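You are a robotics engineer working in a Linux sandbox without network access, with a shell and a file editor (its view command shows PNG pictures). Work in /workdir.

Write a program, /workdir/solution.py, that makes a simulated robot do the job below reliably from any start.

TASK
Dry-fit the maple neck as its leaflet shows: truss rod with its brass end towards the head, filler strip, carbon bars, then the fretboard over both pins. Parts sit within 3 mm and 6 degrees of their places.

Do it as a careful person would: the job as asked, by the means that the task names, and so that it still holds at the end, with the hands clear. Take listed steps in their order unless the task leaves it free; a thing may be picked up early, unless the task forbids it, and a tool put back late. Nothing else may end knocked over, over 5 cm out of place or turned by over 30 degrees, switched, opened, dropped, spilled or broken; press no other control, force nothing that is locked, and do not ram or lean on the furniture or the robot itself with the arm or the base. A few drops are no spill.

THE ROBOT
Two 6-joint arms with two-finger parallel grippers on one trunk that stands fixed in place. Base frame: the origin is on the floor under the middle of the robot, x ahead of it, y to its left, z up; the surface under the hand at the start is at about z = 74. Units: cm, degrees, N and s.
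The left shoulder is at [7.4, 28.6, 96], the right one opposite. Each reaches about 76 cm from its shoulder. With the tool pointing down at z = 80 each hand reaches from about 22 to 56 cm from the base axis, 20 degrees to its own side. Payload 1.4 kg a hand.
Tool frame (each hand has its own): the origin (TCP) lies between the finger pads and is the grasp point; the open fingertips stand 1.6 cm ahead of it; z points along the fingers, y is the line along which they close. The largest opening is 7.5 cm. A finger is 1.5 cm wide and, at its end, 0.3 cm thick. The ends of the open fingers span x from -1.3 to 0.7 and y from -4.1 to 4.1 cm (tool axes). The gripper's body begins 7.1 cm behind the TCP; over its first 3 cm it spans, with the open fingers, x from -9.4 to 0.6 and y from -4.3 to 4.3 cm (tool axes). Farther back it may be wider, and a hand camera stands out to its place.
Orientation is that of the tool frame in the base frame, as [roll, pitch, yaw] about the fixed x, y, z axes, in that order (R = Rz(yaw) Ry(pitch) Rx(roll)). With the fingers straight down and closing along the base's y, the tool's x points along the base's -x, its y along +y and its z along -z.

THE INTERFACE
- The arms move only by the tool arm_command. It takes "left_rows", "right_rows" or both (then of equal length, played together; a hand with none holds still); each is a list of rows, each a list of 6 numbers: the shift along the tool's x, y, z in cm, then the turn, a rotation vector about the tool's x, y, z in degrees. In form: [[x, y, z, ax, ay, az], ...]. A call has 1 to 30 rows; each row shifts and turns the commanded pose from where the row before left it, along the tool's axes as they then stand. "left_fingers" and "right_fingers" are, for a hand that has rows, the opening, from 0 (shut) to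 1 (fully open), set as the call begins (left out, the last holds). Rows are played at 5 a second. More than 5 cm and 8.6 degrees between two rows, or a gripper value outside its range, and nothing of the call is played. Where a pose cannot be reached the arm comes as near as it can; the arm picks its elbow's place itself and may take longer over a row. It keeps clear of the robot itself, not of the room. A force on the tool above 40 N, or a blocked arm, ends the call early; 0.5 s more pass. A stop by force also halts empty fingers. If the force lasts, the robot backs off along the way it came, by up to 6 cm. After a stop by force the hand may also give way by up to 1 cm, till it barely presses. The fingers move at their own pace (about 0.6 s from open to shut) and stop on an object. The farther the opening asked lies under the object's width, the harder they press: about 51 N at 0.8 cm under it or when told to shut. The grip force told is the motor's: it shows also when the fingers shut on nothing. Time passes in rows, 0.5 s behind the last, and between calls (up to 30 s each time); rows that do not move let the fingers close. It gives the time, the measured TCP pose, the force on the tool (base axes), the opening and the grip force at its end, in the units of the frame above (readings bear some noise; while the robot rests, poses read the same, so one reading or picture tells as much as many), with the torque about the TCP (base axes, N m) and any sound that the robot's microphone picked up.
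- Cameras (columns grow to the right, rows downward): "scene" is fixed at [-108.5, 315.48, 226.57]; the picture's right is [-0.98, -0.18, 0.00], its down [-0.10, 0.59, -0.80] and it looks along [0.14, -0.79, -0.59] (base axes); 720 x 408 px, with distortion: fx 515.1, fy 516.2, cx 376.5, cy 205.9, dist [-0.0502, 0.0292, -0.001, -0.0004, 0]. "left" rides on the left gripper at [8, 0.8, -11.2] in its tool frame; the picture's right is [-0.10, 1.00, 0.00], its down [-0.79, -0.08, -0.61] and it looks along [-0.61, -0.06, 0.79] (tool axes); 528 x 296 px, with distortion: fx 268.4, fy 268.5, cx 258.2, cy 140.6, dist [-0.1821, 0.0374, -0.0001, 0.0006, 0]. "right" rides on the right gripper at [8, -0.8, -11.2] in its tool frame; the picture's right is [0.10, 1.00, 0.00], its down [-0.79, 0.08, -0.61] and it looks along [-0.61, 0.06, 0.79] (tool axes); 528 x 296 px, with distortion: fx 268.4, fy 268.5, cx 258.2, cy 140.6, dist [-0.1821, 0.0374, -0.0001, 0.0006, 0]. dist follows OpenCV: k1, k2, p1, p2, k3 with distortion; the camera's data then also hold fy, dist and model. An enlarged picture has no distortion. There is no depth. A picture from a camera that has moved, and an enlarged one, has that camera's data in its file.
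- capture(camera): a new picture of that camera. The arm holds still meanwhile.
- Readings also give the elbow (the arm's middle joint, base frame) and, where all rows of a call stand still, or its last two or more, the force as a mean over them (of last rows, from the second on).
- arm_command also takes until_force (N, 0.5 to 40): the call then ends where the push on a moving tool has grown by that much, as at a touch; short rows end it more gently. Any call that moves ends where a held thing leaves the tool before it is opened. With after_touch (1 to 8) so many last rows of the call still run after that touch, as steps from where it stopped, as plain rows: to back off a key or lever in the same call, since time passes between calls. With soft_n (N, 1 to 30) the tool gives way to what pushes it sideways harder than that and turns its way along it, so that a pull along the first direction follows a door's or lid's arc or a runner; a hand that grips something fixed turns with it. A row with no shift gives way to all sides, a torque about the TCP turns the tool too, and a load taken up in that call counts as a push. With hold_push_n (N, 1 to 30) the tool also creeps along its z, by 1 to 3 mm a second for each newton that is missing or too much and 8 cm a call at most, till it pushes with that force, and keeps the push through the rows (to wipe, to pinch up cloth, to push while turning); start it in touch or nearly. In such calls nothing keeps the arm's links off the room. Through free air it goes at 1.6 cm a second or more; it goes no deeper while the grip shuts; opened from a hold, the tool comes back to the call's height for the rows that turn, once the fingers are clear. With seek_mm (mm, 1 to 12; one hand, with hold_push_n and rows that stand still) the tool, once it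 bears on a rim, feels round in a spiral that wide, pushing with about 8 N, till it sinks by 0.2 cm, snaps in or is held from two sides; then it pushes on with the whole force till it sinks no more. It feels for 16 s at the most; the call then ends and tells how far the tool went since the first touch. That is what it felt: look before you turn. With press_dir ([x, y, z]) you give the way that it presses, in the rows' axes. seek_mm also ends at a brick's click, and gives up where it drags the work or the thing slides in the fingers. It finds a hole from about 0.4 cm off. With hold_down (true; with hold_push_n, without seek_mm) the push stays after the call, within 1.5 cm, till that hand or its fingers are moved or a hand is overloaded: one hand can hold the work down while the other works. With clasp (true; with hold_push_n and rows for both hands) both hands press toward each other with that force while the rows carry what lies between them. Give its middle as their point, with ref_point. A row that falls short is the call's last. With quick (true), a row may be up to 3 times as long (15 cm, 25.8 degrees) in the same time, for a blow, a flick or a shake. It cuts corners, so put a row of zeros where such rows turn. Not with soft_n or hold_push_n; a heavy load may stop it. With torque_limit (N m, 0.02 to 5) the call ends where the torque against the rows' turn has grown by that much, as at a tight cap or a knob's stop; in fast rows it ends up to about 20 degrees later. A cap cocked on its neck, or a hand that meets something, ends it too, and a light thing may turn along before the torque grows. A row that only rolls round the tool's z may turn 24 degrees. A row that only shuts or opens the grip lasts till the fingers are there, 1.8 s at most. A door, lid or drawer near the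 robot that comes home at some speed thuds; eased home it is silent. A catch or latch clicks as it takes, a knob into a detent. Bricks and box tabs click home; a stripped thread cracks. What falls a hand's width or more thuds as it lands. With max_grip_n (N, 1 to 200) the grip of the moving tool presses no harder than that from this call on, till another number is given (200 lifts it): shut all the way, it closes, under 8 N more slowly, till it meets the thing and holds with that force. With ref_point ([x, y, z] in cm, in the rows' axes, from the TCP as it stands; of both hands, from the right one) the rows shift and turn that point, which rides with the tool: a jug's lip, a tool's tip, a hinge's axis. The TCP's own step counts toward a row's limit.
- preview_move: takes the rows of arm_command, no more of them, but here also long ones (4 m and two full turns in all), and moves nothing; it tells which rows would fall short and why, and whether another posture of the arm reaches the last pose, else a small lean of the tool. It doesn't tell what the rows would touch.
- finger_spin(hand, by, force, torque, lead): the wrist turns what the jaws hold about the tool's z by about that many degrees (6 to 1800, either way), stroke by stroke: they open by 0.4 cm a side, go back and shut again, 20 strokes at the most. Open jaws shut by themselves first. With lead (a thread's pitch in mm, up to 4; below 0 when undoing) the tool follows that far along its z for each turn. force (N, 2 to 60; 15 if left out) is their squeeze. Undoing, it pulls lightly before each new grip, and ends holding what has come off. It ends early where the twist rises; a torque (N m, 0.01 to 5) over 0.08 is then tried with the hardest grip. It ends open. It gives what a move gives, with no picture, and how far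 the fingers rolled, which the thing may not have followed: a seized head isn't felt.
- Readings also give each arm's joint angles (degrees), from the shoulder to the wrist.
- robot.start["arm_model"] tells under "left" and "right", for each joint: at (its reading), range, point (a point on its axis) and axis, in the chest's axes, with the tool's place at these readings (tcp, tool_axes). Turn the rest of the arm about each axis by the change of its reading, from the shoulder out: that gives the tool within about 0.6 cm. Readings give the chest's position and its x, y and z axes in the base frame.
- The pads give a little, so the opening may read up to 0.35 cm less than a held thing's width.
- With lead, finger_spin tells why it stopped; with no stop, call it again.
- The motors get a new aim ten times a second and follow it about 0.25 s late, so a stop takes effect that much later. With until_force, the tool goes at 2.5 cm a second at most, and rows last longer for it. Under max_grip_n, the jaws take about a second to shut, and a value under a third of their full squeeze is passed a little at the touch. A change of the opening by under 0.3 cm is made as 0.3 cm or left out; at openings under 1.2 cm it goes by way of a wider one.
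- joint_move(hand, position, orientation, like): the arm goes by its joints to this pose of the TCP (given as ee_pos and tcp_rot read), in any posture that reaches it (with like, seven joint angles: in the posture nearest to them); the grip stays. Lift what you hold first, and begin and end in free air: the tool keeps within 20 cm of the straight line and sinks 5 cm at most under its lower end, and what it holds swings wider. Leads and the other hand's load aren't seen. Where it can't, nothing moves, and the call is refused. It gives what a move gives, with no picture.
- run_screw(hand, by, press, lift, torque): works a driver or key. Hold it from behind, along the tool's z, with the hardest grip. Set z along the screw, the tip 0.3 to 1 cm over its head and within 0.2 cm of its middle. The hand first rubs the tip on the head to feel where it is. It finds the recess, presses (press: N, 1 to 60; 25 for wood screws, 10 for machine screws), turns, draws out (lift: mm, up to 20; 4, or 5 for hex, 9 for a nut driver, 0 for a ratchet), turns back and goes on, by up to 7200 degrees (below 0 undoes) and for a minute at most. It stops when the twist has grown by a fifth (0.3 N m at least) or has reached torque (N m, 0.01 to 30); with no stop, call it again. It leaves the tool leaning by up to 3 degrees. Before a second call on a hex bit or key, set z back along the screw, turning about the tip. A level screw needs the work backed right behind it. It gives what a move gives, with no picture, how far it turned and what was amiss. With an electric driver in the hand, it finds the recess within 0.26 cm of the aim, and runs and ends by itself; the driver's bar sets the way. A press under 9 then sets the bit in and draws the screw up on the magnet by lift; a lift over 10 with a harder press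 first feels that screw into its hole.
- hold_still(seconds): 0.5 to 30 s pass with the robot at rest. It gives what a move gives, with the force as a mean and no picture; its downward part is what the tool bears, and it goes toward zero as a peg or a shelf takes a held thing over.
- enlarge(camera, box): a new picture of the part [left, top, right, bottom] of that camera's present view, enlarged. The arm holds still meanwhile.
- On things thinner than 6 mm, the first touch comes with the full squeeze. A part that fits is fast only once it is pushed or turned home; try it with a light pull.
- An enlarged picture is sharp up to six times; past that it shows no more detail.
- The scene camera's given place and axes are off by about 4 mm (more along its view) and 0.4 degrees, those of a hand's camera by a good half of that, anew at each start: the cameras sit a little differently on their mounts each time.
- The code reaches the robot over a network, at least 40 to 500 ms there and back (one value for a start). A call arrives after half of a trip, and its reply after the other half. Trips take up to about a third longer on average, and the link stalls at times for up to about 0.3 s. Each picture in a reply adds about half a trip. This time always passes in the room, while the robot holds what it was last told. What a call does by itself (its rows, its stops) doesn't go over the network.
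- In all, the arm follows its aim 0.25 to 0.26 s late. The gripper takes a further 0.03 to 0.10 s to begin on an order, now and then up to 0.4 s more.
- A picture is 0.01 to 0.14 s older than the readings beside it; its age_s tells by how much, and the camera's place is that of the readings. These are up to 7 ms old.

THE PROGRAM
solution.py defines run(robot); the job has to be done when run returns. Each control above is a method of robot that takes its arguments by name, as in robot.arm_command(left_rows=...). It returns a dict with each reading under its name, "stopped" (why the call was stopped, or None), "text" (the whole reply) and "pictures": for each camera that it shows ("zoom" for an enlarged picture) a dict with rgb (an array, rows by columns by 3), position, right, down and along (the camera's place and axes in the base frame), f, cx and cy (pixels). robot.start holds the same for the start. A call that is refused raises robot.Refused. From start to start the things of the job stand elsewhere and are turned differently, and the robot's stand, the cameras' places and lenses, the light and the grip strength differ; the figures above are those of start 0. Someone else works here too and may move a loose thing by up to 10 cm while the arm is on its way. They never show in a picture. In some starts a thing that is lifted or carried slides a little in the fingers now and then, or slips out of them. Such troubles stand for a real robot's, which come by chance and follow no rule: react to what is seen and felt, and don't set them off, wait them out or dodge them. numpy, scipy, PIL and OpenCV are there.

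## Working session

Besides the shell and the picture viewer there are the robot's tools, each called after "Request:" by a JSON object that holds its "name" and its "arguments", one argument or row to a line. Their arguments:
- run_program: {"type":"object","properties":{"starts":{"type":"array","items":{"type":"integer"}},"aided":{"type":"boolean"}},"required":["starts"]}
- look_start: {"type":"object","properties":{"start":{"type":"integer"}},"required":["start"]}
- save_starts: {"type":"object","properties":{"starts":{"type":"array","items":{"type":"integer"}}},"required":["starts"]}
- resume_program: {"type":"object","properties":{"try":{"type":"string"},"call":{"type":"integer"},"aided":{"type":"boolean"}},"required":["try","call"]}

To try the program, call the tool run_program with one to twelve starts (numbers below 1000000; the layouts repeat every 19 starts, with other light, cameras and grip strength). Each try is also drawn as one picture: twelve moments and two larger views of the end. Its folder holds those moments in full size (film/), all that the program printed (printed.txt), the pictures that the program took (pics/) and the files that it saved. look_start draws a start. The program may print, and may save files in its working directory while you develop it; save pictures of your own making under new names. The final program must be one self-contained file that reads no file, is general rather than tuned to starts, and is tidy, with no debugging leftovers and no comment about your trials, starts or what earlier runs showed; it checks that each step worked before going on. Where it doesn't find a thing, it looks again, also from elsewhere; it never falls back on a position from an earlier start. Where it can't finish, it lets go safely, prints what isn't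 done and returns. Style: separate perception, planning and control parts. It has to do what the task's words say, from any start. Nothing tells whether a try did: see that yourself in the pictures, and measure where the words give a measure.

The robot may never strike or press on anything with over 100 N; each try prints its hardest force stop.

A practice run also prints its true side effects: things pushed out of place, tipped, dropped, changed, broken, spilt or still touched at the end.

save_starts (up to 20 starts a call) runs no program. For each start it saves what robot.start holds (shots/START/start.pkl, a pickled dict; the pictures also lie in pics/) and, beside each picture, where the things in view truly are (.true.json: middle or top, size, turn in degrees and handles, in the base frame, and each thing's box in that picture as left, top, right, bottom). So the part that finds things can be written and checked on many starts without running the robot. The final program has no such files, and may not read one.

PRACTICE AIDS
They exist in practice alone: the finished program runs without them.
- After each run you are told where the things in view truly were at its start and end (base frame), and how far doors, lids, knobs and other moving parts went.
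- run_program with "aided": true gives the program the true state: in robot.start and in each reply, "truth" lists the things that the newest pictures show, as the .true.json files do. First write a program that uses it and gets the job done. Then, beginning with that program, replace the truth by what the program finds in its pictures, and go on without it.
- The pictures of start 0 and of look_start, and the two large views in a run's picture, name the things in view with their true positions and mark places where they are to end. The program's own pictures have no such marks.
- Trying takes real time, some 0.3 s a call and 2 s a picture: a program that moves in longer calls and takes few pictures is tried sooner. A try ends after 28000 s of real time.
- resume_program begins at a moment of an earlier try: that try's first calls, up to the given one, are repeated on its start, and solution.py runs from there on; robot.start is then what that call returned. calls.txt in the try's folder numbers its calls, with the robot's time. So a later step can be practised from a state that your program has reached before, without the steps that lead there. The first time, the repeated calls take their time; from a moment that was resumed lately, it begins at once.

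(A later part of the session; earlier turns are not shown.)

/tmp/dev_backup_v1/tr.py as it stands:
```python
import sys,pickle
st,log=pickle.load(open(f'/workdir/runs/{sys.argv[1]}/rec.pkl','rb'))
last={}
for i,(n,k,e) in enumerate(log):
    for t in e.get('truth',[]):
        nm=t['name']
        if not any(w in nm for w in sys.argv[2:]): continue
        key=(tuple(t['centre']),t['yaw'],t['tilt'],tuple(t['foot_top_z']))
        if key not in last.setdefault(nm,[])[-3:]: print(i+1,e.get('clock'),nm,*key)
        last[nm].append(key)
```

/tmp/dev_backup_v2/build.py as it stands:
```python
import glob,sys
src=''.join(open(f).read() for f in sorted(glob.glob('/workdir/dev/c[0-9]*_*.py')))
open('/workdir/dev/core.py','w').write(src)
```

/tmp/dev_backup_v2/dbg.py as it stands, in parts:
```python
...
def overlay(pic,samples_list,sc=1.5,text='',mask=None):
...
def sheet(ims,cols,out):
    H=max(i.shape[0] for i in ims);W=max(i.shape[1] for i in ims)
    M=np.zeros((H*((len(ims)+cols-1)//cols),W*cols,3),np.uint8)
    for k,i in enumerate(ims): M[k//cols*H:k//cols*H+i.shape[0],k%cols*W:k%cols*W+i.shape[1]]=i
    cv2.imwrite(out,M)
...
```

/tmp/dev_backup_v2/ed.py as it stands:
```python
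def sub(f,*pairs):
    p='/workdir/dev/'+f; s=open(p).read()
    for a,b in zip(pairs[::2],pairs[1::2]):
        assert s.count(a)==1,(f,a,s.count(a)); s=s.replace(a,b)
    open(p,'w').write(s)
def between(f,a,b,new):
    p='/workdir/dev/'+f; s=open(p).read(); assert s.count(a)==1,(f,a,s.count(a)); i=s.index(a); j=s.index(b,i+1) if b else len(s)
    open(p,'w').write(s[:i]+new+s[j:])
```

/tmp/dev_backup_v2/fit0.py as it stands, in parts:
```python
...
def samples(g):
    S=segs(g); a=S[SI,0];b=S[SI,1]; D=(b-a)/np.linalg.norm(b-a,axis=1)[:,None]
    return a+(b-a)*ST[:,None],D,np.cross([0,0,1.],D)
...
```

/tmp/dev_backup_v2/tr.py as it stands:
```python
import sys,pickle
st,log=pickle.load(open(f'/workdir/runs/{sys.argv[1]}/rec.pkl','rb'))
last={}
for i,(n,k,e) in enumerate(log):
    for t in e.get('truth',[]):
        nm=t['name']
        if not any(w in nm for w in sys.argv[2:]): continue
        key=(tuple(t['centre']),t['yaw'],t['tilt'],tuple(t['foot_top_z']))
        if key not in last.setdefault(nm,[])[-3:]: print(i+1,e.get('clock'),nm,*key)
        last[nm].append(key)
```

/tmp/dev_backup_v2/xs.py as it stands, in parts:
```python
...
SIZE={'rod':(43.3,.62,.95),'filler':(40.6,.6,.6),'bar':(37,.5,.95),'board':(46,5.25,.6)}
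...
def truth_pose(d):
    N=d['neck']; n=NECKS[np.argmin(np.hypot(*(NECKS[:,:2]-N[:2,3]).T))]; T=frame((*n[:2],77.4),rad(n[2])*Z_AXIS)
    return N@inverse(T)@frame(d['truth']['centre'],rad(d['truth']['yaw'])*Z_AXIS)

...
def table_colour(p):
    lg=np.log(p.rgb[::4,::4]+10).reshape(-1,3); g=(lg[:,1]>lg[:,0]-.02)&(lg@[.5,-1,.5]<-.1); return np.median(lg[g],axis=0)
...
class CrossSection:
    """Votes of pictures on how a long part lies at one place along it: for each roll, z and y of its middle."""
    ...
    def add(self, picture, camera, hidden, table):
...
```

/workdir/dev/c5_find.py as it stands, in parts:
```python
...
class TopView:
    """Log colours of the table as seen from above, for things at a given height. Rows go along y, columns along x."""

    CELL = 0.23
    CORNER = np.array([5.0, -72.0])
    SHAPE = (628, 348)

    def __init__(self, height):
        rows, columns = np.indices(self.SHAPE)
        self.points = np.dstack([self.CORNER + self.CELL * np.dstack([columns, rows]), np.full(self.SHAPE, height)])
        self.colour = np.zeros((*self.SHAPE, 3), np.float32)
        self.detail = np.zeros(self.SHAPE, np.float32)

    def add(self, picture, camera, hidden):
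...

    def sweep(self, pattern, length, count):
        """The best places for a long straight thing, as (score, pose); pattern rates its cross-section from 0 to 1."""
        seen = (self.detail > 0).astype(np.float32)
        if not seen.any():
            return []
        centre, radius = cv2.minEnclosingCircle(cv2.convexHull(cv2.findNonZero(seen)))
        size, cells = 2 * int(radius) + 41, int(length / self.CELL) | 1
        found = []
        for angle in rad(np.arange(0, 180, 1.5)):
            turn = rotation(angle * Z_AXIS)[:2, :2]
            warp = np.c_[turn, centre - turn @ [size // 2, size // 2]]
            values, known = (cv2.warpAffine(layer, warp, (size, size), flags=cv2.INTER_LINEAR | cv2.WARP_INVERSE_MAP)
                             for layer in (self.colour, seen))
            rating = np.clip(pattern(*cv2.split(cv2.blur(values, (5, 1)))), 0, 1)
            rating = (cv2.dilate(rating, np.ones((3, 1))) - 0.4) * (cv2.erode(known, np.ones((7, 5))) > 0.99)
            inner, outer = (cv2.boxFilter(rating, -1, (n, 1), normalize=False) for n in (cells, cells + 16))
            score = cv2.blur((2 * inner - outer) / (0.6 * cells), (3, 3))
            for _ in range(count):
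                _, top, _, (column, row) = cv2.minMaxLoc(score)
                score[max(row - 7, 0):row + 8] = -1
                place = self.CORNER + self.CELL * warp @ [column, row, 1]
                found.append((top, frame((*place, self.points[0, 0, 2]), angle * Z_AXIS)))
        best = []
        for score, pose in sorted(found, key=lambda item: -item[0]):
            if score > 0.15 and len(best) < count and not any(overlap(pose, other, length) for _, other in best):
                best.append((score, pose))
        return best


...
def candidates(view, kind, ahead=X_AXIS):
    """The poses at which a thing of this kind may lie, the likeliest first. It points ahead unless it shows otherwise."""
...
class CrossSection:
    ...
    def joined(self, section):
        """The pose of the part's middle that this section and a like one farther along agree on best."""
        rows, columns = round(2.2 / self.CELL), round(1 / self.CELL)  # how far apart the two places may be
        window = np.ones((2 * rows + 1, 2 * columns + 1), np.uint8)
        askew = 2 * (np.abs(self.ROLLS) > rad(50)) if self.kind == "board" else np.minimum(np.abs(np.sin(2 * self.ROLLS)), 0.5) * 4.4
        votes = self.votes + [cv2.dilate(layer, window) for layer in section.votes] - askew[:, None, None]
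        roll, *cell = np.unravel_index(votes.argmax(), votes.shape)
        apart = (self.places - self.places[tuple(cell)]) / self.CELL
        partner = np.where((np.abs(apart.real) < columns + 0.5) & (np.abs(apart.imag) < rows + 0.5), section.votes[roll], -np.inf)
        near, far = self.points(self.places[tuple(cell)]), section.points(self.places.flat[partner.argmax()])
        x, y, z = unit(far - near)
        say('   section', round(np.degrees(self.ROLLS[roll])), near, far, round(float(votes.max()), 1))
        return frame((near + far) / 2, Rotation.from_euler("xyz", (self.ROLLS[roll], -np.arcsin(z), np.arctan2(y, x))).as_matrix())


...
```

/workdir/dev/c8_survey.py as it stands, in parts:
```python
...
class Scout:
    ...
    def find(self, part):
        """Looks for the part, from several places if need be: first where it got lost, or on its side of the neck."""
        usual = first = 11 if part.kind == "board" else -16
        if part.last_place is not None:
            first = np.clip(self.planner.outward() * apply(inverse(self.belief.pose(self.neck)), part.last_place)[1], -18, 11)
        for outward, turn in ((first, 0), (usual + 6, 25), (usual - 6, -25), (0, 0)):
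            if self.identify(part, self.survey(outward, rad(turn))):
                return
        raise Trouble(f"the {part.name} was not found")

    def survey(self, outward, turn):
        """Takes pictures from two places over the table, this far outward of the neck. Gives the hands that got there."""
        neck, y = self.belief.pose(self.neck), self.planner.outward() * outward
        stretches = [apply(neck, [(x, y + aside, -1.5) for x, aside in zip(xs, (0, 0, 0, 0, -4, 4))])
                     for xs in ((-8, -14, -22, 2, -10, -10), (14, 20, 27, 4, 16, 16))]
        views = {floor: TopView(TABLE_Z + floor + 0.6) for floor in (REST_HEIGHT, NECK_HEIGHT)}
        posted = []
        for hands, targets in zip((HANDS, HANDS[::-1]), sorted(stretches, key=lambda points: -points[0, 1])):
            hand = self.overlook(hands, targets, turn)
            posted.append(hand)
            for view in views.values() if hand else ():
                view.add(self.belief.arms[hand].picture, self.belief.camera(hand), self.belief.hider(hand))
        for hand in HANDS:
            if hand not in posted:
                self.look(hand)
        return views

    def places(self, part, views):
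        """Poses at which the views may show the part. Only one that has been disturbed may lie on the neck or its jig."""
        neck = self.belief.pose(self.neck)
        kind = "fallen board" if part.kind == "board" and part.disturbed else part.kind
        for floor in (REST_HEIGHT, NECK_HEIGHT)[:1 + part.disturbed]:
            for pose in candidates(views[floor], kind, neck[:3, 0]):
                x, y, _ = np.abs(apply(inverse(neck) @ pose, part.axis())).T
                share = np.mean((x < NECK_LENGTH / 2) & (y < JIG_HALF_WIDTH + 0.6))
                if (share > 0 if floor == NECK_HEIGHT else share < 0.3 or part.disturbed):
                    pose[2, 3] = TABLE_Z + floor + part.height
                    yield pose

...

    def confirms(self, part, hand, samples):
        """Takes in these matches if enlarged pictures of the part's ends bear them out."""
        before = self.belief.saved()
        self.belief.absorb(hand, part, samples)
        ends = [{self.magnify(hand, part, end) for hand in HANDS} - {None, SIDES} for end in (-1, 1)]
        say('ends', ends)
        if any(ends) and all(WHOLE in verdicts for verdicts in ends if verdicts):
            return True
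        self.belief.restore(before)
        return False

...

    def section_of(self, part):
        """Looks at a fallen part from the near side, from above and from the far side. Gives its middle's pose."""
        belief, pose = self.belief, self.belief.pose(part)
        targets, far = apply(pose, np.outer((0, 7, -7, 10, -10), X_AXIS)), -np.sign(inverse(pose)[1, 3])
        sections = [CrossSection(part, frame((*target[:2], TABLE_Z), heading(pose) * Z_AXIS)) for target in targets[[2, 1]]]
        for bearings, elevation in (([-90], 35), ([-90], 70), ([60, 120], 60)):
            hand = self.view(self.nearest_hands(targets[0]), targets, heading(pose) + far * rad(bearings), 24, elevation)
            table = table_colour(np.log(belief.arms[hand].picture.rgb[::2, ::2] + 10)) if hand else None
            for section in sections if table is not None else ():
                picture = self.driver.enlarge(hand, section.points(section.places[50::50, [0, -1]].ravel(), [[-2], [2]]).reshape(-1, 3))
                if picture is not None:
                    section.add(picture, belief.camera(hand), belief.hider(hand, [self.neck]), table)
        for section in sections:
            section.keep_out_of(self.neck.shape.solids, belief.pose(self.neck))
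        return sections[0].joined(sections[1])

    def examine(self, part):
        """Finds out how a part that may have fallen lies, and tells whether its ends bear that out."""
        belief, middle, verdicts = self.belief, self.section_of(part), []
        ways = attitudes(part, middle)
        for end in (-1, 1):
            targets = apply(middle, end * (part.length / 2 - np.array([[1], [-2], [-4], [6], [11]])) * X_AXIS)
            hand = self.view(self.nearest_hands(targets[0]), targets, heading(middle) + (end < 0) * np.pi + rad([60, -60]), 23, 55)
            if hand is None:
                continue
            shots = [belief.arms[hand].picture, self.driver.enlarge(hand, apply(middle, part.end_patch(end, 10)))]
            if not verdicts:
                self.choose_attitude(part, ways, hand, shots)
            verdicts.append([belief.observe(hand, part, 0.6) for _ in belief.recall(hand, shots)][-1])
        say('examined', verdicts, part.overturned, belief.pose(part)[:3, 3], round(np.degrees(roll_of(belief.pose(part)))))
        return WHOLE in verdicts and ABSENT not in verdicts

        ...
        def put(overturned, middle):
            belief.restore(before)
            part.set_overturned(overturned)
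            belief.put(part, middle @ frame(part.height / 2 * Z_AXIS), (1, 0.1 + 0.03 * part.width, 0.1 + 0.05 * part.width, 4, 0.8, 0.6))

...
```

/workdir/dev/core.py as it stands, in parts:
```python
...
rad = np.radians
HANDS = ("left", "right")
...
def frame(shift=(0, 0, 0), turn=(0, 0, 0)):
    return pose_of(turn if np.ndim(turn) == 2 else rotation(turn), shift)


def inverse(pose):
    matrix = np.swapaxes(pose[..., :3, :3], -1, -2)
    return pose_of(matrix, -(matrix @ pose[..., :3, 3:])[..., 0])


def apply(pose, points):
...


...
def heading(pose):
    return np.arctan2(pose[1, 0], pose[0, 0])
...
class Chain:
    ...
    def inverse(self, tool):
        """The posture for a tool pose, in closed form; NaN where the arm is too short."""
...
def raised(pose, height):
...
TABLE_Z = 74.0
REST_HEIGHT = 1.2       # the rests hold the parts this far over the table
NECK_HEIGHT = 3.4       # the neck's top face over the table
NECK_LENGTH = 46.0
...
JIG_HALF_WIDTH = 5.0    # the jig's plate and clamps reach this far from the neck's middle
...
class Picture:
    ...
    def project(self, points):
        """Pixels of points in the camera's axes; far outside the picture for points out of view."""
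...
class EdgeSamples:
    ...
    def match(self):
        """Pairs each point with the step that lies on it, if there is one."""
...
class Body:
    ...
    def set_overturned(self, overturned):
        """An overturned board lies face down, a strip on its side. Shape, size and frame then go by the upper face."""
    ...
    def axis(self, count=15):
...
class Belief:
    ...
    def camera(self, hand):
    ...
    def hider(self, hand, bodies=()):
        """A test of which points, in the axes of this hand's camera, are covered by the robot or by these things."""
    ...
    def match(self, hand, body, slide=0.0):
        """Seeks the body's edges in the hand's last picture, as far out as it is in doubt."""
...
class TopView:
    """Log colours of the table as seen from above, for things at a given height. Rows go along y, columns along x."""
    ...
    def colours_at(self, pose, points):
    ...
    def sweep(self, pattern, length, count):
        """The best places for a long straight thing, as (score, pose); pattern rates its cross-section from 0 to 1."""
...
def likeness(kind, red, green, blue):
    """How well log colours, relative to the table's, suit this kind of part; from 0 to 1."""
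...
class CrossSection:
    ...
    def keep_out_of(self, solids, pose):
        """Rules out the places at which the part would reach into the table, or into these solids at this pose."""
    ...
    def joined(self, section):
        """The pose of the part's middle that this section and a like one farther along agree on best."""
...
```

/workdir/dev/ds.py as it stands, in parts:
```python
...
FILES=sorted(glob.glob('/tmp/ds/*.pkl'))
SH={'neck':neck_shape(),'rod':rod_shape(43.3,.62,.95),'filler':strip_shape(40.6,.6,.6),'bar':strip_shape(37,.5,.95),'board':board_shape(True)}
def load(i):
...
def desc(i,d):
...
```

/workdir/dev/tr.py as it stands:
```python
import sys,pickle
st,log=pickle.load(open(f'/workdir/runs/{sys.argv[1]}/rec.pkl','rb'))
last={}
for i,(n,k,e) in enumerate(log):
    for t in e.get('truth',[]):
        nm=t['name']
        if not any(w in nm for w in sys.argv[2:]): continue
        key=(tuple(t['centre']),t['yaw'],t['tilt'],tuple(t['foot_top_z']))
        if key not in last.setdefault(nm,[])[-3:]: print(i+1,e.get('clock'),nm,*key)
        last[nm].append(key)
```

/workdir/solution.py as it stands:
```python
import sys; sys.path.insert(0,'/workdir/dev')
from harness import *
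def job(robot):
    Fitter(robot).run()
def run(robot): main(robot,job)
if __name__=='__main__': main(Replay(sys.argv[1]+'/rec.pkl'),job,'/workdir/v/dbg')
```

```bash
cd /workdir/dev; cat sol_data.py | cut -c1-230; cat xc.py | cut -c1-230
```

```text
import sys; sys.path.insert(0,'/workdir/dev')
from harness import *
import json,os,copy
names={'rod':'truss rod','filler':'mahogany filler strip','bar':'carbon bar','board':'slotted fretboard'}
CFG=json.load(open('/workdir/dev/drop.json'))
def snap(B,h):
    P={k:B.arms[k].picture for k in HANDS}; L={k:B.arms[k].lens for k in HANDS}; S=[b.shape for b in B.bodies]
    for k in HANDS: B.arms[k].picture=B.arms[k].lens=None
    for b in B.bodies: b.shape=None
    b2=copy.deepcopy(B)
    for k in HANDS: B.arms[k].picture,B.arms[k].lens=P[k],L[k]
    for b,s in zip(B.bodies,S): b.shape=s
    p=copy.copy(P[h]); p.rgb=p.rgb.astype(np.float16); return (h,p,b2)
def job(robot):
    F=Fitter(robot); B=F.belief; D=F.driver; S=F.scout; tag=int(abs(robot.start['left_ee_pos'][0])*1000)+CFG['seed']; rng=np.random.default_rng(tag)
    F.scout.find_neck()
    for k in (0,1,2,3,4):
        part=F.parts[k]
        try:
            F.fetch(part); h=part.holder; pl=Placing(S,part); goal=pl.posture_for((0,0,1,0,1),3)
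            f=rng.uniform(.15,1.0) if k<4 else rng.uniform(.2,.8); D.follow(h,[B.joints(h)+f*(goal-B.joints(h))],14)
            if rng.random()<.5:
                a=rad(rng.uniform(-35,35)); q=F.planner.posture(h,B.pose(part)@frame(turn=a*X_AXIS)@inverse(B.local(part)))
                if not np.isnan(q).any(): D.follow(h,[q],10)
            D.fingers(h,min(part.width+.8,7.5)); D.fingers(h,0)
        except Trouble as e: tell('T',e)
        F.recover(part); B.forget(part); F.stand_back()
        if part.last_place is None: continue
        first=np.clip(F.planner.outward()*apply(inverse(B.pose(F.neck)),part.last_place)[1],-18,11)
        S.survey(first,0); d=dict(kind=part.kind,k=k,last=part.last_place,survey=[snap(B,h) for h in HANDS],shots=[])
        T=[t for h in HANDS for t in robot.r.capture(camera=h).get('truth',[]) if t['name']==names[part.kind]]
        if not T: continue
        t=min(T,key=lambda t:np.hypot(*(np.array(t['centre'][:2])-part.last_place[:2]))); d['truth']=t
        N=B.pose(F.neck); c=apply(inverse(N),np.array(t['centre'],float)); d['neck']=N
        tell(part.kind,f"x {c[0]:.1f} out {c[1]*F.planner.outward():.1f} yaw {(t['yaw']-np.degrees(heading(N))+90)%180-90:.0f} tilt {t['tilt']} z {np.subtract(t['foot_top_z'],74).round(1)}")
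        pose=frame(np.add(t['centre'],rng.normal(0,(.4,.4,0))),rad(t['yaw']+rng.normal(0,.5))*Z_AXIS); d['pose']=pose
        hands=sorted(HANDS,key=lambda h:np.linalg.norm(B.arms[h].chain.points[0]-pose[:3,3]))
        F.stand_back()
        far=-np.sign(inverse(pose)[1,3])
        for bearings,elevation in (((-90,),35),((-90,),70),((60,120),60)):
            try: h=S.view(hands,apply(pose,[(x,0,.3) for x in (0,7,-7,10,-10)]),heading(pose)+far*rad(bearings),24,elevation)
            except Trouble as e: tell('T',e); continue
            if h is None: continue
            row=[snap(B,h)]
            for x in (-7,7):
                w=2.5+part.width/2
                if D.enlarge(h,apply(pose,[(x+dx,y,0) for dx in (-3,0,3) for y in (-w,w)])) is not None: row.append(snap(B,h))
                else: row.append(None)
            d['shots'].append(row)
        d['after']=snap(B,h or 'left'); pickle.dump(d,open(f'/tmp/ds/{tag}_{k}.pkl','wb')); F.stand_back()
def run(robot): main(robot,job)
from xs import *
rows={}
for i in range(len(FILES)):
    d=load(i); T=truth_pose(d)
    if abs(d['truth']['foot_top_z'][1]-d['truth']['foot_top_z'][0])>1.2 and d['kind']!='board' or i in(26,37): continue
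    for v,row in enumerate(d['shots']):
        h,p,B=row[0]; lg=np.log(p.rgb[::4,::4]+10).reshape(-1,3); g=(lg[:,1]>lg[:,0]-.02)&(lg@[.5,-1,.5]<-.1); ref=np.median(lg[g],axis=0)
        for x,shot in zip((-9,9),row[1:]):
            if not shot: continue
            h,p,B=shot; xs=x*np.sign(T[:3,0]@d['pose'][:3,0])+np.linspace(-2,2,9); P=apply(inverse(B.camera(h))@T,np.outer(xs,X_AXIS))
            if B.hider(h,[B.bodies[0]])(P).any(): continue
            c=np.median(np.log(p.colours(p.project(P))+10),axis=0); rows.setdefault((d['kind'],v),[]).append(np.r_[c[0]-c[1],c[2]-c[1],c[1],(c-ref)@[1,-1,0],(c-ref)@[0,-1,1],(c-ref)[1]])
for k in sorted(rows): print(k,len(rows[k]),*[np.percentile(np.array(rows[k])[:,j],[10,50,90]) for j in range(6)])
```

```bash
cd /workdir/dev; cat > xr.py <<'EOF'
from xs import *
import sys
out=[]
PAT={"rod": (rod_pattern, 38.1, 2), "filler": (filler_pattern, 40.6, 3),"bar": (bar_pattern, 37.0, 6),"board": (fallen_board_pattern, NECK_LENGTH, 1)}
for i in range(len(FILES)):
    d=load(i)
    if d['kind']=='board': continue
    T=truth_pose(d); N=d['neck']; rows=[]
    for floor in (0,REST_HEIGHT,NECK_HEIGHT):
        V=TopView(TABLE_Z+floor+.6)
        for h,p,B in d['survey']: V.add(p,B.camera(h),B.hider(h))
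        pat,L,n=PAT[d['kind']]
        for sc,pose in V.sweep(pat,L,n):
            if sc<.3: continue
            c=V.colours_at(pose,np.array([(x,y,0) for x in np.linspace(-L/2,L/2,60) for y in (-.23,0,.23)])); seen=np.abs(c).sum(1)>0
            lk=likeness(d['kind'],*c.T).reshape(60,3).max(1)[seen.reshape(60,3).all(1)].mean()
            e=apply(inverse(T),apply(pose,[(-10,0,0),(10,0,0)])); q=apply(inverse(N),pose[:3,3])
            x, y, _ = np.abs(apply(inverse(N) @ pose, np.outer(np.linspace(-L/2,L/2,15),X_AXIS))).T
            share=np.mean((x < NECK_LENGTH / 2) & (y < JIG_HALF_WIDTH + 0.6))
            rows.append((floor,sc,lk,np.abs(e[:,1]).max(),e[:,0].mean(),q[1]*-np.sign(inverse(N)[1,3]),share,np.linalg.norm(pose[:2,3]-d['last'][:2])))
    out.append((desc(i,d),rows))
pickle.dump(out,open('/tmp/xr.pkl','wb'))
EOF
time python3 xr.py; cat > xr2.py <<'EOF'
import pickle
for de,rows in pickle.load(open('/tmp/xr.pkl','rb')):
    if 'bar' not in de: continue
    print(de); print('    '+' | '.join(('*' if r[3]<1.3 else '')+'f%.0f s%.2f l%.2f o%.1f'%(r[0],r[1],r[2],r[5]) for r in rows if (r[0]==3.4)==(r[6]>.5) and r[1]>.4))
EOF
python3 xr2.py
```

```text
2 bar x 2 out -13.3 z 1.90 yaw 16 tilt 99 n3
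    f0 s0.83 l0.35 o10.0 | f0 s0.65 l0.70 o-1.8 | f1 s0.81 l0.32 o8.4 | f1 s0.63 l0.69 o-3.8 | f3 s0.82 l0.00 o-3.4 | f3 s0.51 l0.00 o1.1
3 bar x 13 out -11.5 z 1.70 yaw -9 tilt 0 n3
    *f0 s1.02 l0.92 o-10.2 | f0 s0.70 l0.30 o10.3 | *f1 s1.03 l0.92 o-10.7 | f1 s0.64 l0.28 o8.9 | f3 s0.92 l0.24 o-2.9 | f3 s0.62 l0.06 o1.0
7 bar x -2 out -0.1 z 2.30 yaw 1 tilt 0 n3
    f0 s0.92 l0.21 o9.6 | f0 s0.43 l0.83 o-15.4 | f1 s0.86 l0.21 o8.7 | f1 s0.67 l0.00 o-6.8 | f1 s0.43 l0.80 o-16.1 | f3 s0.74 l0.00 o-2.8 | *f3 s0.44 l0.00 o-0.4
8 bar x -6 out -11.5 z 1.70 yaw 0 tilt 0 n3
    *f0 s1.01 l0.54 o-10.9 | f0 s0.50 l0.09 o9.7 | *f1 s1.04 l0.62 o-11.7 | f1 s0.85 l0.02 o-5.8 | f1 s0.51 l0.02 o8.8 | f3 s0.91 l0.00 o-3.4 | f3 s0.41 l0.01 o3.5
12 bar x 8 out -6.1 z 0.50 yaw 0 tilt 180 n3
    f0 s0.79 l0.16 o9.4 | *f0 s0.76 l0.79 o-5.8 | f0 s0.44 l0.59 o-0.9 | f1 s0.79 l0.15 o8.3 | *f1 s0.71 l0.60 o-6.6 | f1 s0.46 l0.61 o-1.1 | f3 s0.46 l0.00 o-2.5
13 bar x 5 out -5.5 z 0.50 yaw -1 tilt 180 n3
    *f0 s0.98 l0.86 o-5.6 | f0 s0.69 l0.21 o8.7 | f0 s0.64 l0.68 o-5.1 | *f1 s0.97 l0.82 o-6.3 | f1 s0.64 l0.20 o7.5 | f1 s0.63 l0.69 o-5.9 | f3 s0.66 l0.17 o5.6
17 bar x 3 out -10.7 z 1.70 yaw -0 tilt 0 n3
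    *f0 s1.01 l0.87 o-10.0 | f0 s0.74 l0.36 o8.5 | f0 s0.68 l0.78 o-8.1 | *f1 s1.04 l0.87 o-10.7 | f1 s0.92 l0.00 o-6.0 | f1 s0.69 l0.29 o7.4 | f1 s0.66 l0.76 o-9.9 | f3 s0.88 l0.00 o-2.0 | f3 s0.61 l0.29 o4.8
18 bar x 1 out -8.0 z 0.50 yaw 1 tilt 180 n3
    f0 s0.82 l0.32 o8.4 | f0 s0.75 l0.76 o-2.7 | f1 s0.97 l0.00 o-5.6 | f1 s0.82 l0.27 o7.3 | f1 s0.72 l0.73 o-3.6 | f3 s0.89 l0.00 o-2.0 | f3 s0.85 l0.00 o1.0 | f3 s0.71 l0.22 o5.2
22 bar x 4 out -6.0 z 2.00 yaw 2 tilt 3 n3
    f0 s0.94 l0.55 o-9.6 | f0 s0.85 l0.18 o8.7 | f1 s0.91 l0.54 o-10.2 | f1 s0.83 l0.19 o7.5 | f3 s0.86 l0.49 o-3.0 | f3 s0.70 l0.09 o-0.4 | f3 s0.60 l0.14 o5.4 | f3 s0.59 l0.41 o1.5
23 bar x 2 out -4.2 z 2.60 yaw 2 tilt 0 n3
    f0 s0.82 l0.19 o8.8 | f1 s0.76 l0.10 o7.5 | f3 s0.86 l0.34 o1.2 | *f3 s0.82 l0.83 o-4.0 | f3 s0.62 l0.25 o-0.4 | f3 s0.51 l0.48 o-0.4
27 bar x -1 out 0.3 z 3.80 yaw 1 tilt 28 n3
    f0 s0.86 l0.44 o10.2 | f0 s0.69 l0.76 o1.3 | f0 s0.48 l0.00 o7.6 | f1 s0.84 l0.38 o9.1 | f1 s0.66 l0.76 o0.4 | f1 s0.54 l0.00 o6.6 | f3 s0.48 l0.14 o-1.5
28 bar x -1 out -1.9 z 3.90 yaw -0 tilt 0 n3
    f0 s0.88 l0.37 o10.1 | f0 s0.82 l0.00 o-5.1 | f0 s0.64 l0.75 o-1.6 | f1 s0.88 l0.46 o9.0 | f1 s0.73 l0.00 o-5.6 | f1 s0.64 l0.76 o-2.5 | f1 s0.50 l0.00 o6.7 | *f3 s0.93 l0.75 o-1.8 | f3 s0.46 l0.00 o0.9
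32 bar x 6 out -7.4 z 0.50 yaw 6 tilt 0 n3
    f0 s0.95 l0.80 o-16.9 | f0 s0.71 l0.33 o8.4 | f1 s1.00 l0.78 o-17.1 | f1 s0.89 l0.00 o-5.7 | f1 s0.71 l0.30 o7.2 | f3 s0.69 l0.35 o4.5 | f3 s0.64 l0.00 o-4.2 | f3 s0.55 l0.00 o-0.5
33 bar x 3 out -6.1 z 0.50 yaw 4 tilt 0 n3
    *f0 s0.99 l0.90 o-6.6 | f0 s0.88 l0.34 o8.2 | *f1 s0.89 l0.87 o-7.2 | f1 s0.80 l0.36 o6.8 | f1 s0.55 l0.03 o5.9 | f1 s0.51 l0.40 o-10.8 | f3 s0.78 l0.36 o4.6 | f3 s0.63 l0.00 o-3.0 | f3 s0.63 l0.00 o-0.4
37 bar x 12 out -6.3 z 0.20 yaw -0 tilt 90 n3
    *f0 s1.01 l0.89 o-7.2 | f0 s0.88 l0.40 o9.6 | f0 s0.51 l0.70 o-4.2 | *f1 s0.97 l0.83 o-7.9 | f1 s0.79 l0.00 o-5.6 | f1 s0.79 l0.44 o8.4 | f1 s0.53 l0.71 o-4.1 | f3 s0.58 l0.00 o-4.1 | f3 s0.44 l0.07 o1.1
38 bar x 11 out -7.6 z 0.80 yaw 3 tilt 5 n3
    f0 s1.01 l0.95 o-7.3 | f0 s0.78 l0.00 o-4.9 | f0 s0.76 l0.44 o9.6 | f0 s0.63 l0.73 o-8.7 | *f1 s1.03 l0.95 o-7.8 | f1 s0.70 l0.36 o8.2 | f1 s0.62 l0.73 o-9.8 | f3 s0.73 l0.00 o-4.2 | f3 s0.59 l0.04 o1.1
real	1m56.263s
user	2m17.257s
sys	0m8.872s
```

```bash
cd /workdir/dev; cat > xr2.py <<'EOF'
import pickle
for de,rows in pickle.load(open('/tmp/xr.pkl','rb')):
    R=[r for r in rows if r[0]>0 and (r[0]==1.2 or r[6]>0) and r[1]>.4]
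    R.sort(key=lambda r:-(min(r[1],1)*r[2]-.012*r[7]))
    print(de[:42].ljust(42),' | '.join(('*' if r[3]<1.5 else '')+'f%.0f s%.2f l%.2f o%.1f d%.0f'%(r[0],r[1],r[2],r[5],r[7]) for r in R[:3]))
EOF
python3 xr2.py; cat > xq.py <<'EOF'
from xs import *
core.say=lambda *a: res.append(a)
for i in range(len(FILES)):
    d=load(i); res=[]; T=truth_pose(d); B0=d['shots'][0][0][2]; part=B0.bodies[d['k']+1]; part.size=SIZE[part.kind]; part.shapes=[part.shape]*2; part.set_overturned(False)
    pose=d['pose']; S=[core.CrossSection(part, frame((*apply(pose,(x,0,0))[:2], TABLE_Z), heading(pose) * Z_AXIS)) for x in (-7,7)]
    for row in d['shots']:
        table=core.table_colour(np.log(row[0][1].rgb[::2,::2]+10))
        for s,shot in zip(S,row[1:]):
            if shot and table is not None: h,p,B=shot; s.add(p,B.camera(h),B.hider(h,[B.bodies[0]]),table)
    for s in S: s.keep_out_of(SH['neck'].solids,d['neck'])
    M=S[0].joined(S[1]); e=apply(inverse(T),M[:3,3]); print(i,d['kind'],res[0][-1],'e %.1f %.1f'%tuple(e[1:]),end=' || ')
EOF
python3 xq.py
```

```text
0 rod x 5 out -4.9 z 2.40 yaw -3 tilt 90 n *f1 s1.02 l1.00 o-3.8 d1 | *f3 s1.05 l0.97 o-4.8 d2
1 filler x 10 out -20.4 z 1.50 yaw -9 tilt *f1 s1.02 l0.77 o-19.5 d0 | f1 s0.62 l0.00 o-24.7 d6 | f1 s0.53 l0.00 o-5.1 d16
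2 bar x 2 out -13.3 z 1.90 yaw 16 tilt 99  f1 s0.81 l0.32 o8.4 d12 | f1 s0.76 l0.00 o-0.8 d2 | f3 s0.51 l0.00 o1.1 d2
3 bar x 13 out -11.5 z 1.70 yaw -9 tilt 0  *f1 s1.03 l0.92 o-10.7 d0 | f1 s0.97 l0.25 o-1.2 d15 | f3 s0.92 l0.24 o-2.9 d14
5 rod x -3 out -7.1 z 0.40 yaw -3 tilt 90  *f1 s0.79 l0.86 o-8.1 d4
6 filler x -2 out -0.6 z 3.70 yaw 1 tilt 0 *f3 s1.03 l0.94 o-0.7 d0 | *f1 s0.97 l0.98 o0.3 d2
7 bar x -2 out -0.1 z 2.30 yaw 1 tilt 0 n3 f1 s0.43 l0.80 o-16.1 d25 | f1 s0.86 l0.21 o8.7 d13 | f1 s0.75 l0.00 o-1.8 d2
8 bar x -6 out -11.5 z 1.70 yaw 0 tilt 0 n *f1 s1.04 l0.62 o-11.7 d0 | f1 s0.85 l0.02 o-5.8 d8 | f3 s0.91 l0.00 o-3.4 d8
10 rod x 4 out 0.2 z 3.90 yaw 3 tilt 0 n3  *f3 s1.04 l0.98 o-0.4 d1 | f1 s1.01 l1.00 o1.3 d3
11 filler x 3 out -2.2 z 3.70 yaw -2 tilt  f1 s1.00 l0.98 o-1.0 d1 | *f3 s1.04 l0.95 o-2.6 d0
12 bar x 8 out -6.1 z 0.50 yaw 0 tilt 180  *f1 s0.71 l0.60 o-6.6 d8 | f1 s0.63 l0.00 o-0.7 d3 | f3 s0.46 l0.00 o-2.5 d3
13 bar x 5 out -5.5 z 0.50 yaw -1 tilt 180 *f1 s0.97 l0.82 o-6.3 d4 | f3 s0.66 l0.17 o5.6 d10 | f1 s0.64 l0.20 o7.5 d12
15 rod x 2 out -14.1 z 1.70 yaw -0 tilt 0  *f1 s1.04 l1.00 o-13.5 d1
16 filler x -1 out -8.4 z 0.30 yaw -0 tilt *f1 s1.02 l0.90 o-8.9 d1
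17 bar x 3 out -10.7 z 1.70 yaw -0 tilt 0  *f1 s1.04 l0.87 o-10.7 d2 | f1 s0.66 l0.76 o-9.9 d42 | f3 s0.61 l0.29 o4.8 d18
18 bar x 1 out -8.0 z 0.50 yaw 1 tilt 180  f1 s0.82 l0.27 o7.3 d15 | f1 s0.72 l0.73 o-3.6 d42 | f3 s0.71 l0.22 o5.2 d10
20 rod x 3 out -7.3 z 0.40 yaw 2 tilt 90 n *f1 s0.98 l0.93 o-7.3 d4
21 filler x 3 out -6.3 z 0.70 yaw 0 tilt 3 *f1 s1.03 l0.94 o-5.9 d1
22 bar x 4 out -6.0 z 2.00 yaw 2 tilt 3 n3 f1 s0.91 l0.54 o-10.2 d6 | f3 s0.86 l0.49 o-3.0 d5 | f1 s0.85 l0.52 o-0.7 d7
23 bar x 2 out -4.2 z 2.60 yaw 2 tilt 0 n3 *f3 s0.82 l0.83 o-4.0 d2 | f1 s0.76 l0.87 o-4.7 d3 | *f1 s0.77 l0.62 o-2.7 d4
25 rod x 0 out -0.4 z 3.90 yaw 1 tilt 0 n3 *f3 s1.04 l0.98 o-0.8 d1 | f1 s1.00 l1.00 o0.8 d3
26 filler x -2 out -5.4 z 1.40 yaw 5 tilt  *f1 s0.54 l0.93 o-5.3 d2 | *f3 s0.53 l0.93 o-6.6 d4
27 bar x -1 out 0.3 z 3.80 yaw 1 tilt 28 n f1 s0.84 l0.38 o9.1 d14 | f3 s0.48 l0.14 o-1.5 d6 | f1 s0.66 l0.76 o0.4 d43
28 bar x -1 out -1.9 z 3.90 yaw -0 tilt 0  *f3 s0.93 l0.75 o-1.8 d0 | f1 s0.80 l0.90 o-0.8 d2 | f1 s0.88 l0.46 o9.0 d16
30 rod x 5 out -8.3 z 0.50 yaw 6 tilt 0 n3 *f1 s1.05 l0.97 o-9.5 d1
31 filler x 6 out -13.5 z 1.50 yaw 10 tilt *f1 s1.04 l0.92 o-13.7 d2
32 bar x 6 out -7.4 z 0.50 yaw 6 tilt 0 n3 f1 s1.00 l0.78 o-17.1 d9 | f3 s0.69 l0.35 o4.5 d15 | f1 s0.71 l0.30 o7.2 d15
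33 bar x 3 out -6.1 z 0.50 yaw 4 tilt 0 n3 *f1 s0.89 l0.87 o-7.2 d1 | f3 s0.78 l0.36 o4.6 d11 | f1 s0.80 l0.36 o6.8 d14
35 rod x 5 out -0.8 z 3.90 yaw -3 tilt 0 n *f1 s1.00 l1.00 o-0.3 d2 | *f3 s1.04 l0.99 o-1.4 d1
36 filler x 8 out -5.4 z 0.30 yaw -0 tilt  *f1 s0.99 l0.88 o-6.9 d2
37 bar x 12 out -6.3 z 0.20 yaw -0 tilt 90 *f1 s0.97 l0.83 o-7.9 d3 | f1 s0.79 l0.44 o8.4 d15 | f3 s0.68 l0.42 o6.2 d14
38 bar x 11 out -7.6 z 0.80 yaw 3 tilt 5 n *f1 s1.03 l0.95 o-7.8 d1 | f3 s0.66 l0.39 o6.0 d15 | f1 s0.62 l0.73 o-9.8 d33
0 rod 11.5 e 0.0 -0.0 || 1 filler 9.0 e 0.0 -0.1 || 2 bar 8.8 e -0.1 0.2 || 3 bar 7.9 e -0.1 0.0 || 4 board 6.5 e -0.2 0.1 || 5 rod 13.3 e 0.0 -0.1 || 6 filler 11.5 e -0.0 -0.0 || 7 bar 6.3 e -0.2 1.7 || 8 bar 11.3 e -0.1 0.0 || 9 board 10.3 e -0.0 0.1 || 10 rod 12.8 e 0.0 -0.0 || 11 filler 10.0 e 0.0 0.0 || 12 bar 5.8 e 0.1 -0.1 || 13 bar 9.5 e -0.6 0.9 || 14 board 9.6 e -0.0 -0.1 || 15 rod 14.2 e -0.2 0.1 || 16 filler 9.3 e -0.1 0.0 || 17 bar 9.2 e -0.1 0.1 || 18 bar 8.2 e 0.0 -0.0 || 19 board 8.0 e 0.1 -0.1 || 20 rod 13.5 e 0.1 -0.1 || 21 filler 10.1 e -0.0 0.0 || 22 bar 6.3 e -0.0 -0.0 || 23 bar 9.1 e -2.0 -0.6 || 24 board 9.6 e -0.1 0.1 || 25 rod 12.6 e 0.0 -0.1 || 26 filler 10.7 e -0.0 0.0 || 27 bar 7.0 e 0.1 0.6 || 28 bar 9.6 e -0.0 -0.0 || 29 board 10.2 e -0.4 0.2 || 30 rod 13.1 e -0.1 -0.0 || 31 filler 12.1 e -0.0 0.0 || 32 bar 8.3 e -0.1 0.0 || 33 bar 9.8 e -0.1 -0.0 || 34 board 7.7 e 0.0 -0.2 || 35 rod 11.4 e 0.0 -0.0 || 36 filler 11.8 e 0.0 0.0 || 37 bar 10.8 e 0.0 0.0 || 38 bar 11.9 e 1.4 -0.3 || 39 board 7.0 e -0.1 0.2 || 
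```

```bash
cd /workdir/dev; cat > xr3.py <<'EOF'
from xs import *
ims=[]
for i in map(int,sys.argv[1:]):
    d=load(i); T=truth_pose(d); V=TopView(TABLE_Z+1.8)
    for h,p,B in d['survey']:
        V.add(p,B.camera(h),B.hider(h)); im=overlay(p,[],.75,desc(i,d)); 
        for x in(-18.5,18.5):
            u=p.project(apply(inverse(B.camera(h))@T,[(x,0,0)]))[0]*im.shape[1]/p.rgb.shape[1]
            if np.isfinite(u).all() and abs(u).max()<5000: cv2.circle(im,tuple(int(v) for v in u),7,(0,0,255),1)
        ims.append(im)
    c=np.clip(np.exp(V.colour)*[70,110,80],0,255).astype(np.uint8)[150:480,60:260][...,::-1]; ims.append(cv2.resize(np.ascontiguousarray(np.rot90(c[::-1],-1)[::-1,::-1]),ims[-1].shape[1::-1]))
sheet(ims,3,'/workdir/v/s.png')
EOF
python3 xr3.py 2 18 32
```

```text
(no output)
```

View /workdir/v/s.png

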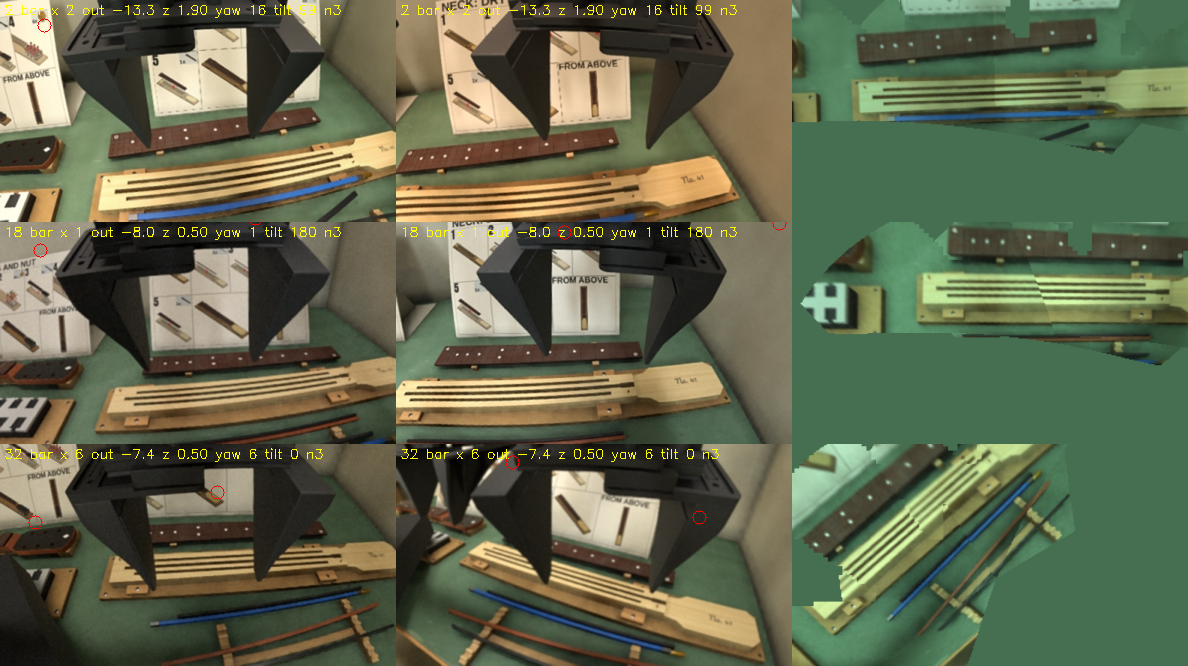

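```bash
cd /workdir/dev; PYTHONPATH=. python3 - <<'EOF'
from ed import *
between('c8_survey.py','    def places(self, part, views):','    def confirms(self, part, hand, samples):','''    def places(self, part, view, kind):
        """Poses at which the view may show the part, each with the share of it that lies over the neck or its jig."""
        neck = self.belief.pose(self.neck)
        for pose in candidates(view, kind, neck[:3, 0]):
            x, y, _ = np.abs(apply(inverse(neck) @ pose, part.axis())).T
            yield raised(pose, part.height - TopView.OVER_FLOOR), np.mean((x < NECK_LENGTH / 2) & (y < JIG_HALF_WIDTH + 0.6))

    def identify(self, part, views):
        """Takes the best place on a rest that enlarged pictures bear out, if any."""
        doubt, rated = (0.6, 0.35, 0.03, 0.5, 0.05, 1), []
        for pose, share in self.places(part, views[0], part.kind):
            self.belief.put(part, pose, doubt)
            matches = [(hand, self.belief.match(hand, part)) for hand in HANDS]
            matches = [(hand, samples) for hand, samples in matches if samples is not None and samples.quality > 0.6]
            if matches and share < 0.3:
                rated.append((sum(samples.evidence for _, samples in matches), pose, matches))
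        say('candidates', [(round(float(score), 1), pose[:3, 3].round(1)) for score, pose, *_ in rated])
        for _, pose, matches in sorted(rated, key=lambda item: -item[0])[:3]:
            self.belief.put(part, pose, doubt)
            if self.confirms(part, *max(matches, key=lambda match: match[1].evidence)):
                return True
        return False

    def identify_fallen(self, part, views):
        """The same for a part that may lie anyhow, also on the neck. Its colour and its last place rate the places."""
        rated = []
        for view in views:
            for pose, share in self.places(part, view, "fallen board" if part.kind == "board" else part.kind):
                score = view.resemblance(part.kind, pose, part.length)
                if score > 0.3 and (share > 0 or view is views[0]):
                    distance = 0 if part.last_place is None else np.linalg.norm(pose[:2, 3] - part.last_place[:2])
                    rated.append((score - distance / 70, pose))
        say('candidates', [(round(float(score), 2), pose[:3, 3].round(1)) for score, pose in rated])
        for _, pose in sorted(rated, key=lambda item: -item[0])[:3]:
            if self.examine(part, pose):
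                return True
            part.anchor = None
            part.set_overturned(False)
        return False

''')
sub('c8_survey.py','''            if self.identify(part, self.survey(outward, rad(turn))):
                return
''','''            views = self.survey(outward, rad(turn))
            if self.identify_fallen(part, views) if part.disturbed else self.identify(part, views):
                return
            part.anchor = None
''')
sub('c8_survey.py','''        """Takes pictures from two places over the table, this far outward of the neck. Gives the hands that got there."""''',
'''        """Views from above, for things on the rests and on the neck, of the table this far outward of the neck."""''')
sub('c8_survey.py','''        views = {floor: TopView(TABLE_Z + floor + 0.6) for floor in (REST_HEIGHT, NECK_HEIGHT)}
        posted = []
''','''        views, posted = [TopView(TABLE_Z + floor + TopView.OVER_FLOOR) for floor in (REST_HEIGHT, NECK_HEIGHT)], []
''')
sub('c8_survey.py','for view in views.values() if hand else ():','for view in views if hand else ():')
sub('c8_survey.py','''    def section_of(self, part):
        """Looks at a fallen part from the near side, from above and from the far side. Gives its middle's pose."""
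        belief, pose = self.belief, self.belief.pose(part)
''','''    def section_of(self, part, pose):
        """Looks at a fallen part from the near side, from above and from the far side. Gives its middle's pose, or None."""
        belief = self.belief
''')
sub('c8_survey.py','''    def examine(self, part):
        """Finds out how a part that may have fallen lies, and tells whether its ends bear that out."""
        belief, middle, verdicts = self.belief, self.section_of(part), []
''','''    def examine(self, part, pose):
        """Finds out how a fallen part lies near this pose, and tells whether its ends bear that out."""
        belief, middle, verdicts = self.belief, self.section_of(part, pose), []
        if middle is None:
            return False
''')
sub('c5_find.py','''        """The pose of the part's middle that this section and a like one farther along agree on best."""''',
'''        """The pose of the part's middle that this section and a like one farther along agree on best; None if on none."""''')
sub('c5_find.py','''        roll, *cell = np.unravel_index(votes.argmax(), votes.shape)
''','''        say('   votes', votes.max())
        if votes.max() < 5.2:
            return None
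        roll, *cell = np.unravel_index(votes.argmax(), votes.shape)
''')
sub('c5_find.py','''    CELL = 0.23
    CORNER''','''    CELL = 0.23
    OVER_FLOOR = 0.6  # a part's top is taken to be this high over what it lies on
    CORNER''')
sub('c5_find.py','''    def sweep(self, pattern, length, count):''','''    def resemblance(self, kind, pose, length):
        """How well the colours along a long part at this pose suit its kind, as far as they show; from 0 to 1."""
        x, y = np.meshgrid(np.linspace(-0.5, 0.5, 60) * length, np.array([-1, 0, 1]) * self.CELL)
        colours = self.colours_at(pose, np.c_[x.ravel(), y.ravel(), np.zeros(x.size)]).reshape(*x.shape, 3)
        seen = colours.any(axis=2).all(axis=0)
        return (likeness(kind, *np.moveaxis(colours, 2, 0)).max(axis=0) * seen).sum() / max(seen.sum(), 30)

    def sweep(self, pattern, length, count):''')
EOF
python3 build.py; grep -n "def between" -A8 ed.py; sed -n '/def identify_fallen/,/def confirms/p' c8_survey.py | tail -5
```

```text
6:def between(f,a,b,new):
7-    p='/workdir/dev/'+f; s=open(p).read(); assert s.count(a)==1,(f,a,s.count(a)); i=s.index(a); j=s.index(b,i+1) if b else len(s)
8-    open(p,'w').write(s[:i]+new+s[j:])
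            part.anchor = None
            part.set_overturned(False)
        return False

    def confirms(self, part, hand, samples):
```

```bash
cd /workdir; grep -n "TROUBLE" -B3 -A14 runs/053_start224/log.txt | grep -v "   pic" | cut -c1-200 | head -20; grep -E "^\[(4[3-9]|5[0-4])" runs/053_start224/log.txt | grep -v "grasp miss\| see " | cut -c1-170; python3 dev/tr.py 053_start224 fretboard | grep -v rest | head -12; grep -h "left the tool" runs/0[2-5]*/printed.txt runs/0[2-5]*/calls.txt | grep -o "row [0-9]*" | sort | uniq -c
```

```text
391-[420.7] fretboard in hand 5.2 [ 0.08 -0.   -0.03] [-0.03  0.22 -0.05]
392-   go l 426s #294 [28.  28.9 97. ] dq [-26.5 -43.6  32.6  37.   -0.4   3.8] eq [ 0.2 -0.1 -0.1 -0.4 -0.1  0.3] e [ 0.2  -0.15  0.03] F [3.4, -1.1, 0.7] gap 7.49
393-   go r 430s #296 [44.2 -8.4 84.3] dq [ 14.8 -18.1  28.3 -12.5   1.3  16.4] eq [-0.5  1.  -1.3  1.1 -0.2 -0.4] e [ 0.21 -0.25 -0.2 ] F [-1.5, -1.0, -0.3] gap 0.0
394:[429.8] TROUBLE the right arm did not finish a move: stopped in row 6 (right hand): the held thing left the tool; the commanded pose is now the measured one
395-   go l 431s #297 [28.  28.6 97. ] dq [-0.2  0.   0.1  0.5  0.  -0.1] eq [ 0.6 -0.  -0.1 -0.5 -0.   0.2] e [ 0.24 -0.27 -0.01] F [1.9, 0.9, 0.4] gap 7.49
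396-   go r 436s #298 [ 29.2 -27.2  97.1] dq [-26.3 -43.7  29.6  15.9   3.9  61.4] eq [-0.  -0.1 -0.   0.1  0.   0.1] e [-0.04 -0.02  0.06] F [3.3, 0.9, 0.4] gap 7.49
397-   go l 440s #299 [35.9 -0.9 94.7] dq [ 42.8  32.7 -38.4  -7.4   8.6  27.1] eq [ 0.4  1.1 -0.7 -0.6  0.7 -0.1] e [ 0.3  -0.41 -0.45] F [-3.2, 5.2, -1.8] gap 7.49
399-   go r 442s #301 [ 38.9 -23.   96.9] dq [  4.7  17.2 -19.3  -3.9   0.9   4.4] eq [ 0.1  0.2 -0.1  0.4  0.1  0.1] e [-0.13  0.04 -0.11] F [-4.5, -2.2, -2.1] gap 7.49
401-[442.5] candidates [(29.9, array([ 49.3, -13.2,  75.8])), (15.1, array([ 47.7, -13.4,  78. ]))]
402-   go r 447s #303 [ 45.6 -19.2  84.8] dq [  5.    4.1  28.  -55.4   2.9  -1.8] eq [-0.1  0.1 -0.3  0.8 -0.1 -0.4] e [-0.08 -0.09  0.01] F [0.2, 0.3, 1.1] gap 7.49
406-   go r 451s #307 [ 48.6 -16.1  87.3] dq [  1.8  16.4 -35.1  33.4  -1.5   2.8] eq [ 0.1 -0.3  0.5 -0.4  0.1  0.2] e [-0.07  0.06  0.02] F [-0.6, -1.7, 0.2] gap 7.49
[442.5] candidates [(29.9, array([ 49.3, -13.2,  75.8])), (15.1, array([ 47.7, -13.4,  78. ]))]
[457.5]    section -10 [50.07 -6.19 76.02] [ 49.33 -20.17  76.1 ] 10.6
[461.8]    attitudes [58.8 -5.8 33.2 15.2]
[468.5] examined [3, 3] False [ 49.7  -13.03  76.37] -12
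[468.5] fretboard right [ 49.7  -13.03  76.37] grip [-0.48 -0.    1.19] [ 0. 20.  0.]
[486.5] gap 5.2
[489.9] fretboard in hand 5.2 [ 0.05 -0.    0.09] [ 0.57 -0.13 -0.16]
[505.9] hover WW [ 0.49 -0.11  0.73  0.49 -0.15  1.09  0.48 -0.19  1.44]
[508.1] first_pin/settle WW [ 0.21 -0.3   0.87  0.21 -0.31  1.07  0.21 -0.32  1.27]
[510.3] first_pin/settle WW [ 0.27 -0.07  0.82  0.28 -0.02  1.06  0.28  0.04  1.31]
[519.6] first_pin WW [ 0.02 -0.1   0.39  0.03  0.12  0.81  0.05  0.34  1.23]
[528.8] first_pin WW [-0.09 -0.11  0.24 -0.09 -0.02  0.73 -0.08  0.06  1.22]
[534.8] second_pin WW [-0.06 -0.14  0.2  -0.06 -0.08  0.17 -0.05 -0.02  0.14]
[548.2] left True [-0.03 -0.08  0.08 -0.03 -0.05  0.06 -0.03 -0.03  0.04]
1 2.5 slotted fretboard (54.6, -18.1, 75.5) -88.0 0 (75.2, 75.8)
287 417.4 slotted fretboard (54.5, -18.1, 75.5) -88.0 0 (75.2, 75.8)
289 420.7 slotted fretboard (54.1, -18.2, 80.5) -88.0 1 (80.0, 81.0)
290 None slotted fretboard (54.1, -18.2, 80.5) -88.0 1 (80.1, 81.0)
294 426.4 slotted fretboard (54.2, -18.2, 80.6) -88.0 1 (80.2, 81.1)
295 428.7 slotted fretboard (50.5, -11.6, 76.1) -91.0 11 (75.1, 77.1)
332 486.5 slotted fretboard (50.4, -11.6, 76.1) -91.0 12 (75.1, 77.1)
334 489.9 slotted fretboard (50.2, -11.6, 81.0) -91.0 12 (79.8, 82.2)
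336 None slotted fretboard (50.2, -11.6, 81.0) -91.0 12 (79.8, 82.3)
339 495.1 slotted fretboard (50.2, -11.6, 81.1) -91.0 12 (79.8, 82.3)
340 497.1 slotted fretboard (43.7, -10.3, 81.9) -90.0 2 (80.9, 82.9)
341 500.2 slotted fretboard (43.6, -10.3, 81.9) -90.0 2 (80.9, 82.9)
      5 row 10
      1 row 13
      2 row 3
      4 row 5
      5 row 6
      8 row 7
      3 row 8
      5 row 9
```

```bash
cd /workdir; cp dev/sol_drop2.py solution.py; cat dev/drop.json
```

```text
{"seed":5,"attempts":6,"parts":[0,2,4],"lift":0.2,"stop":0}
```

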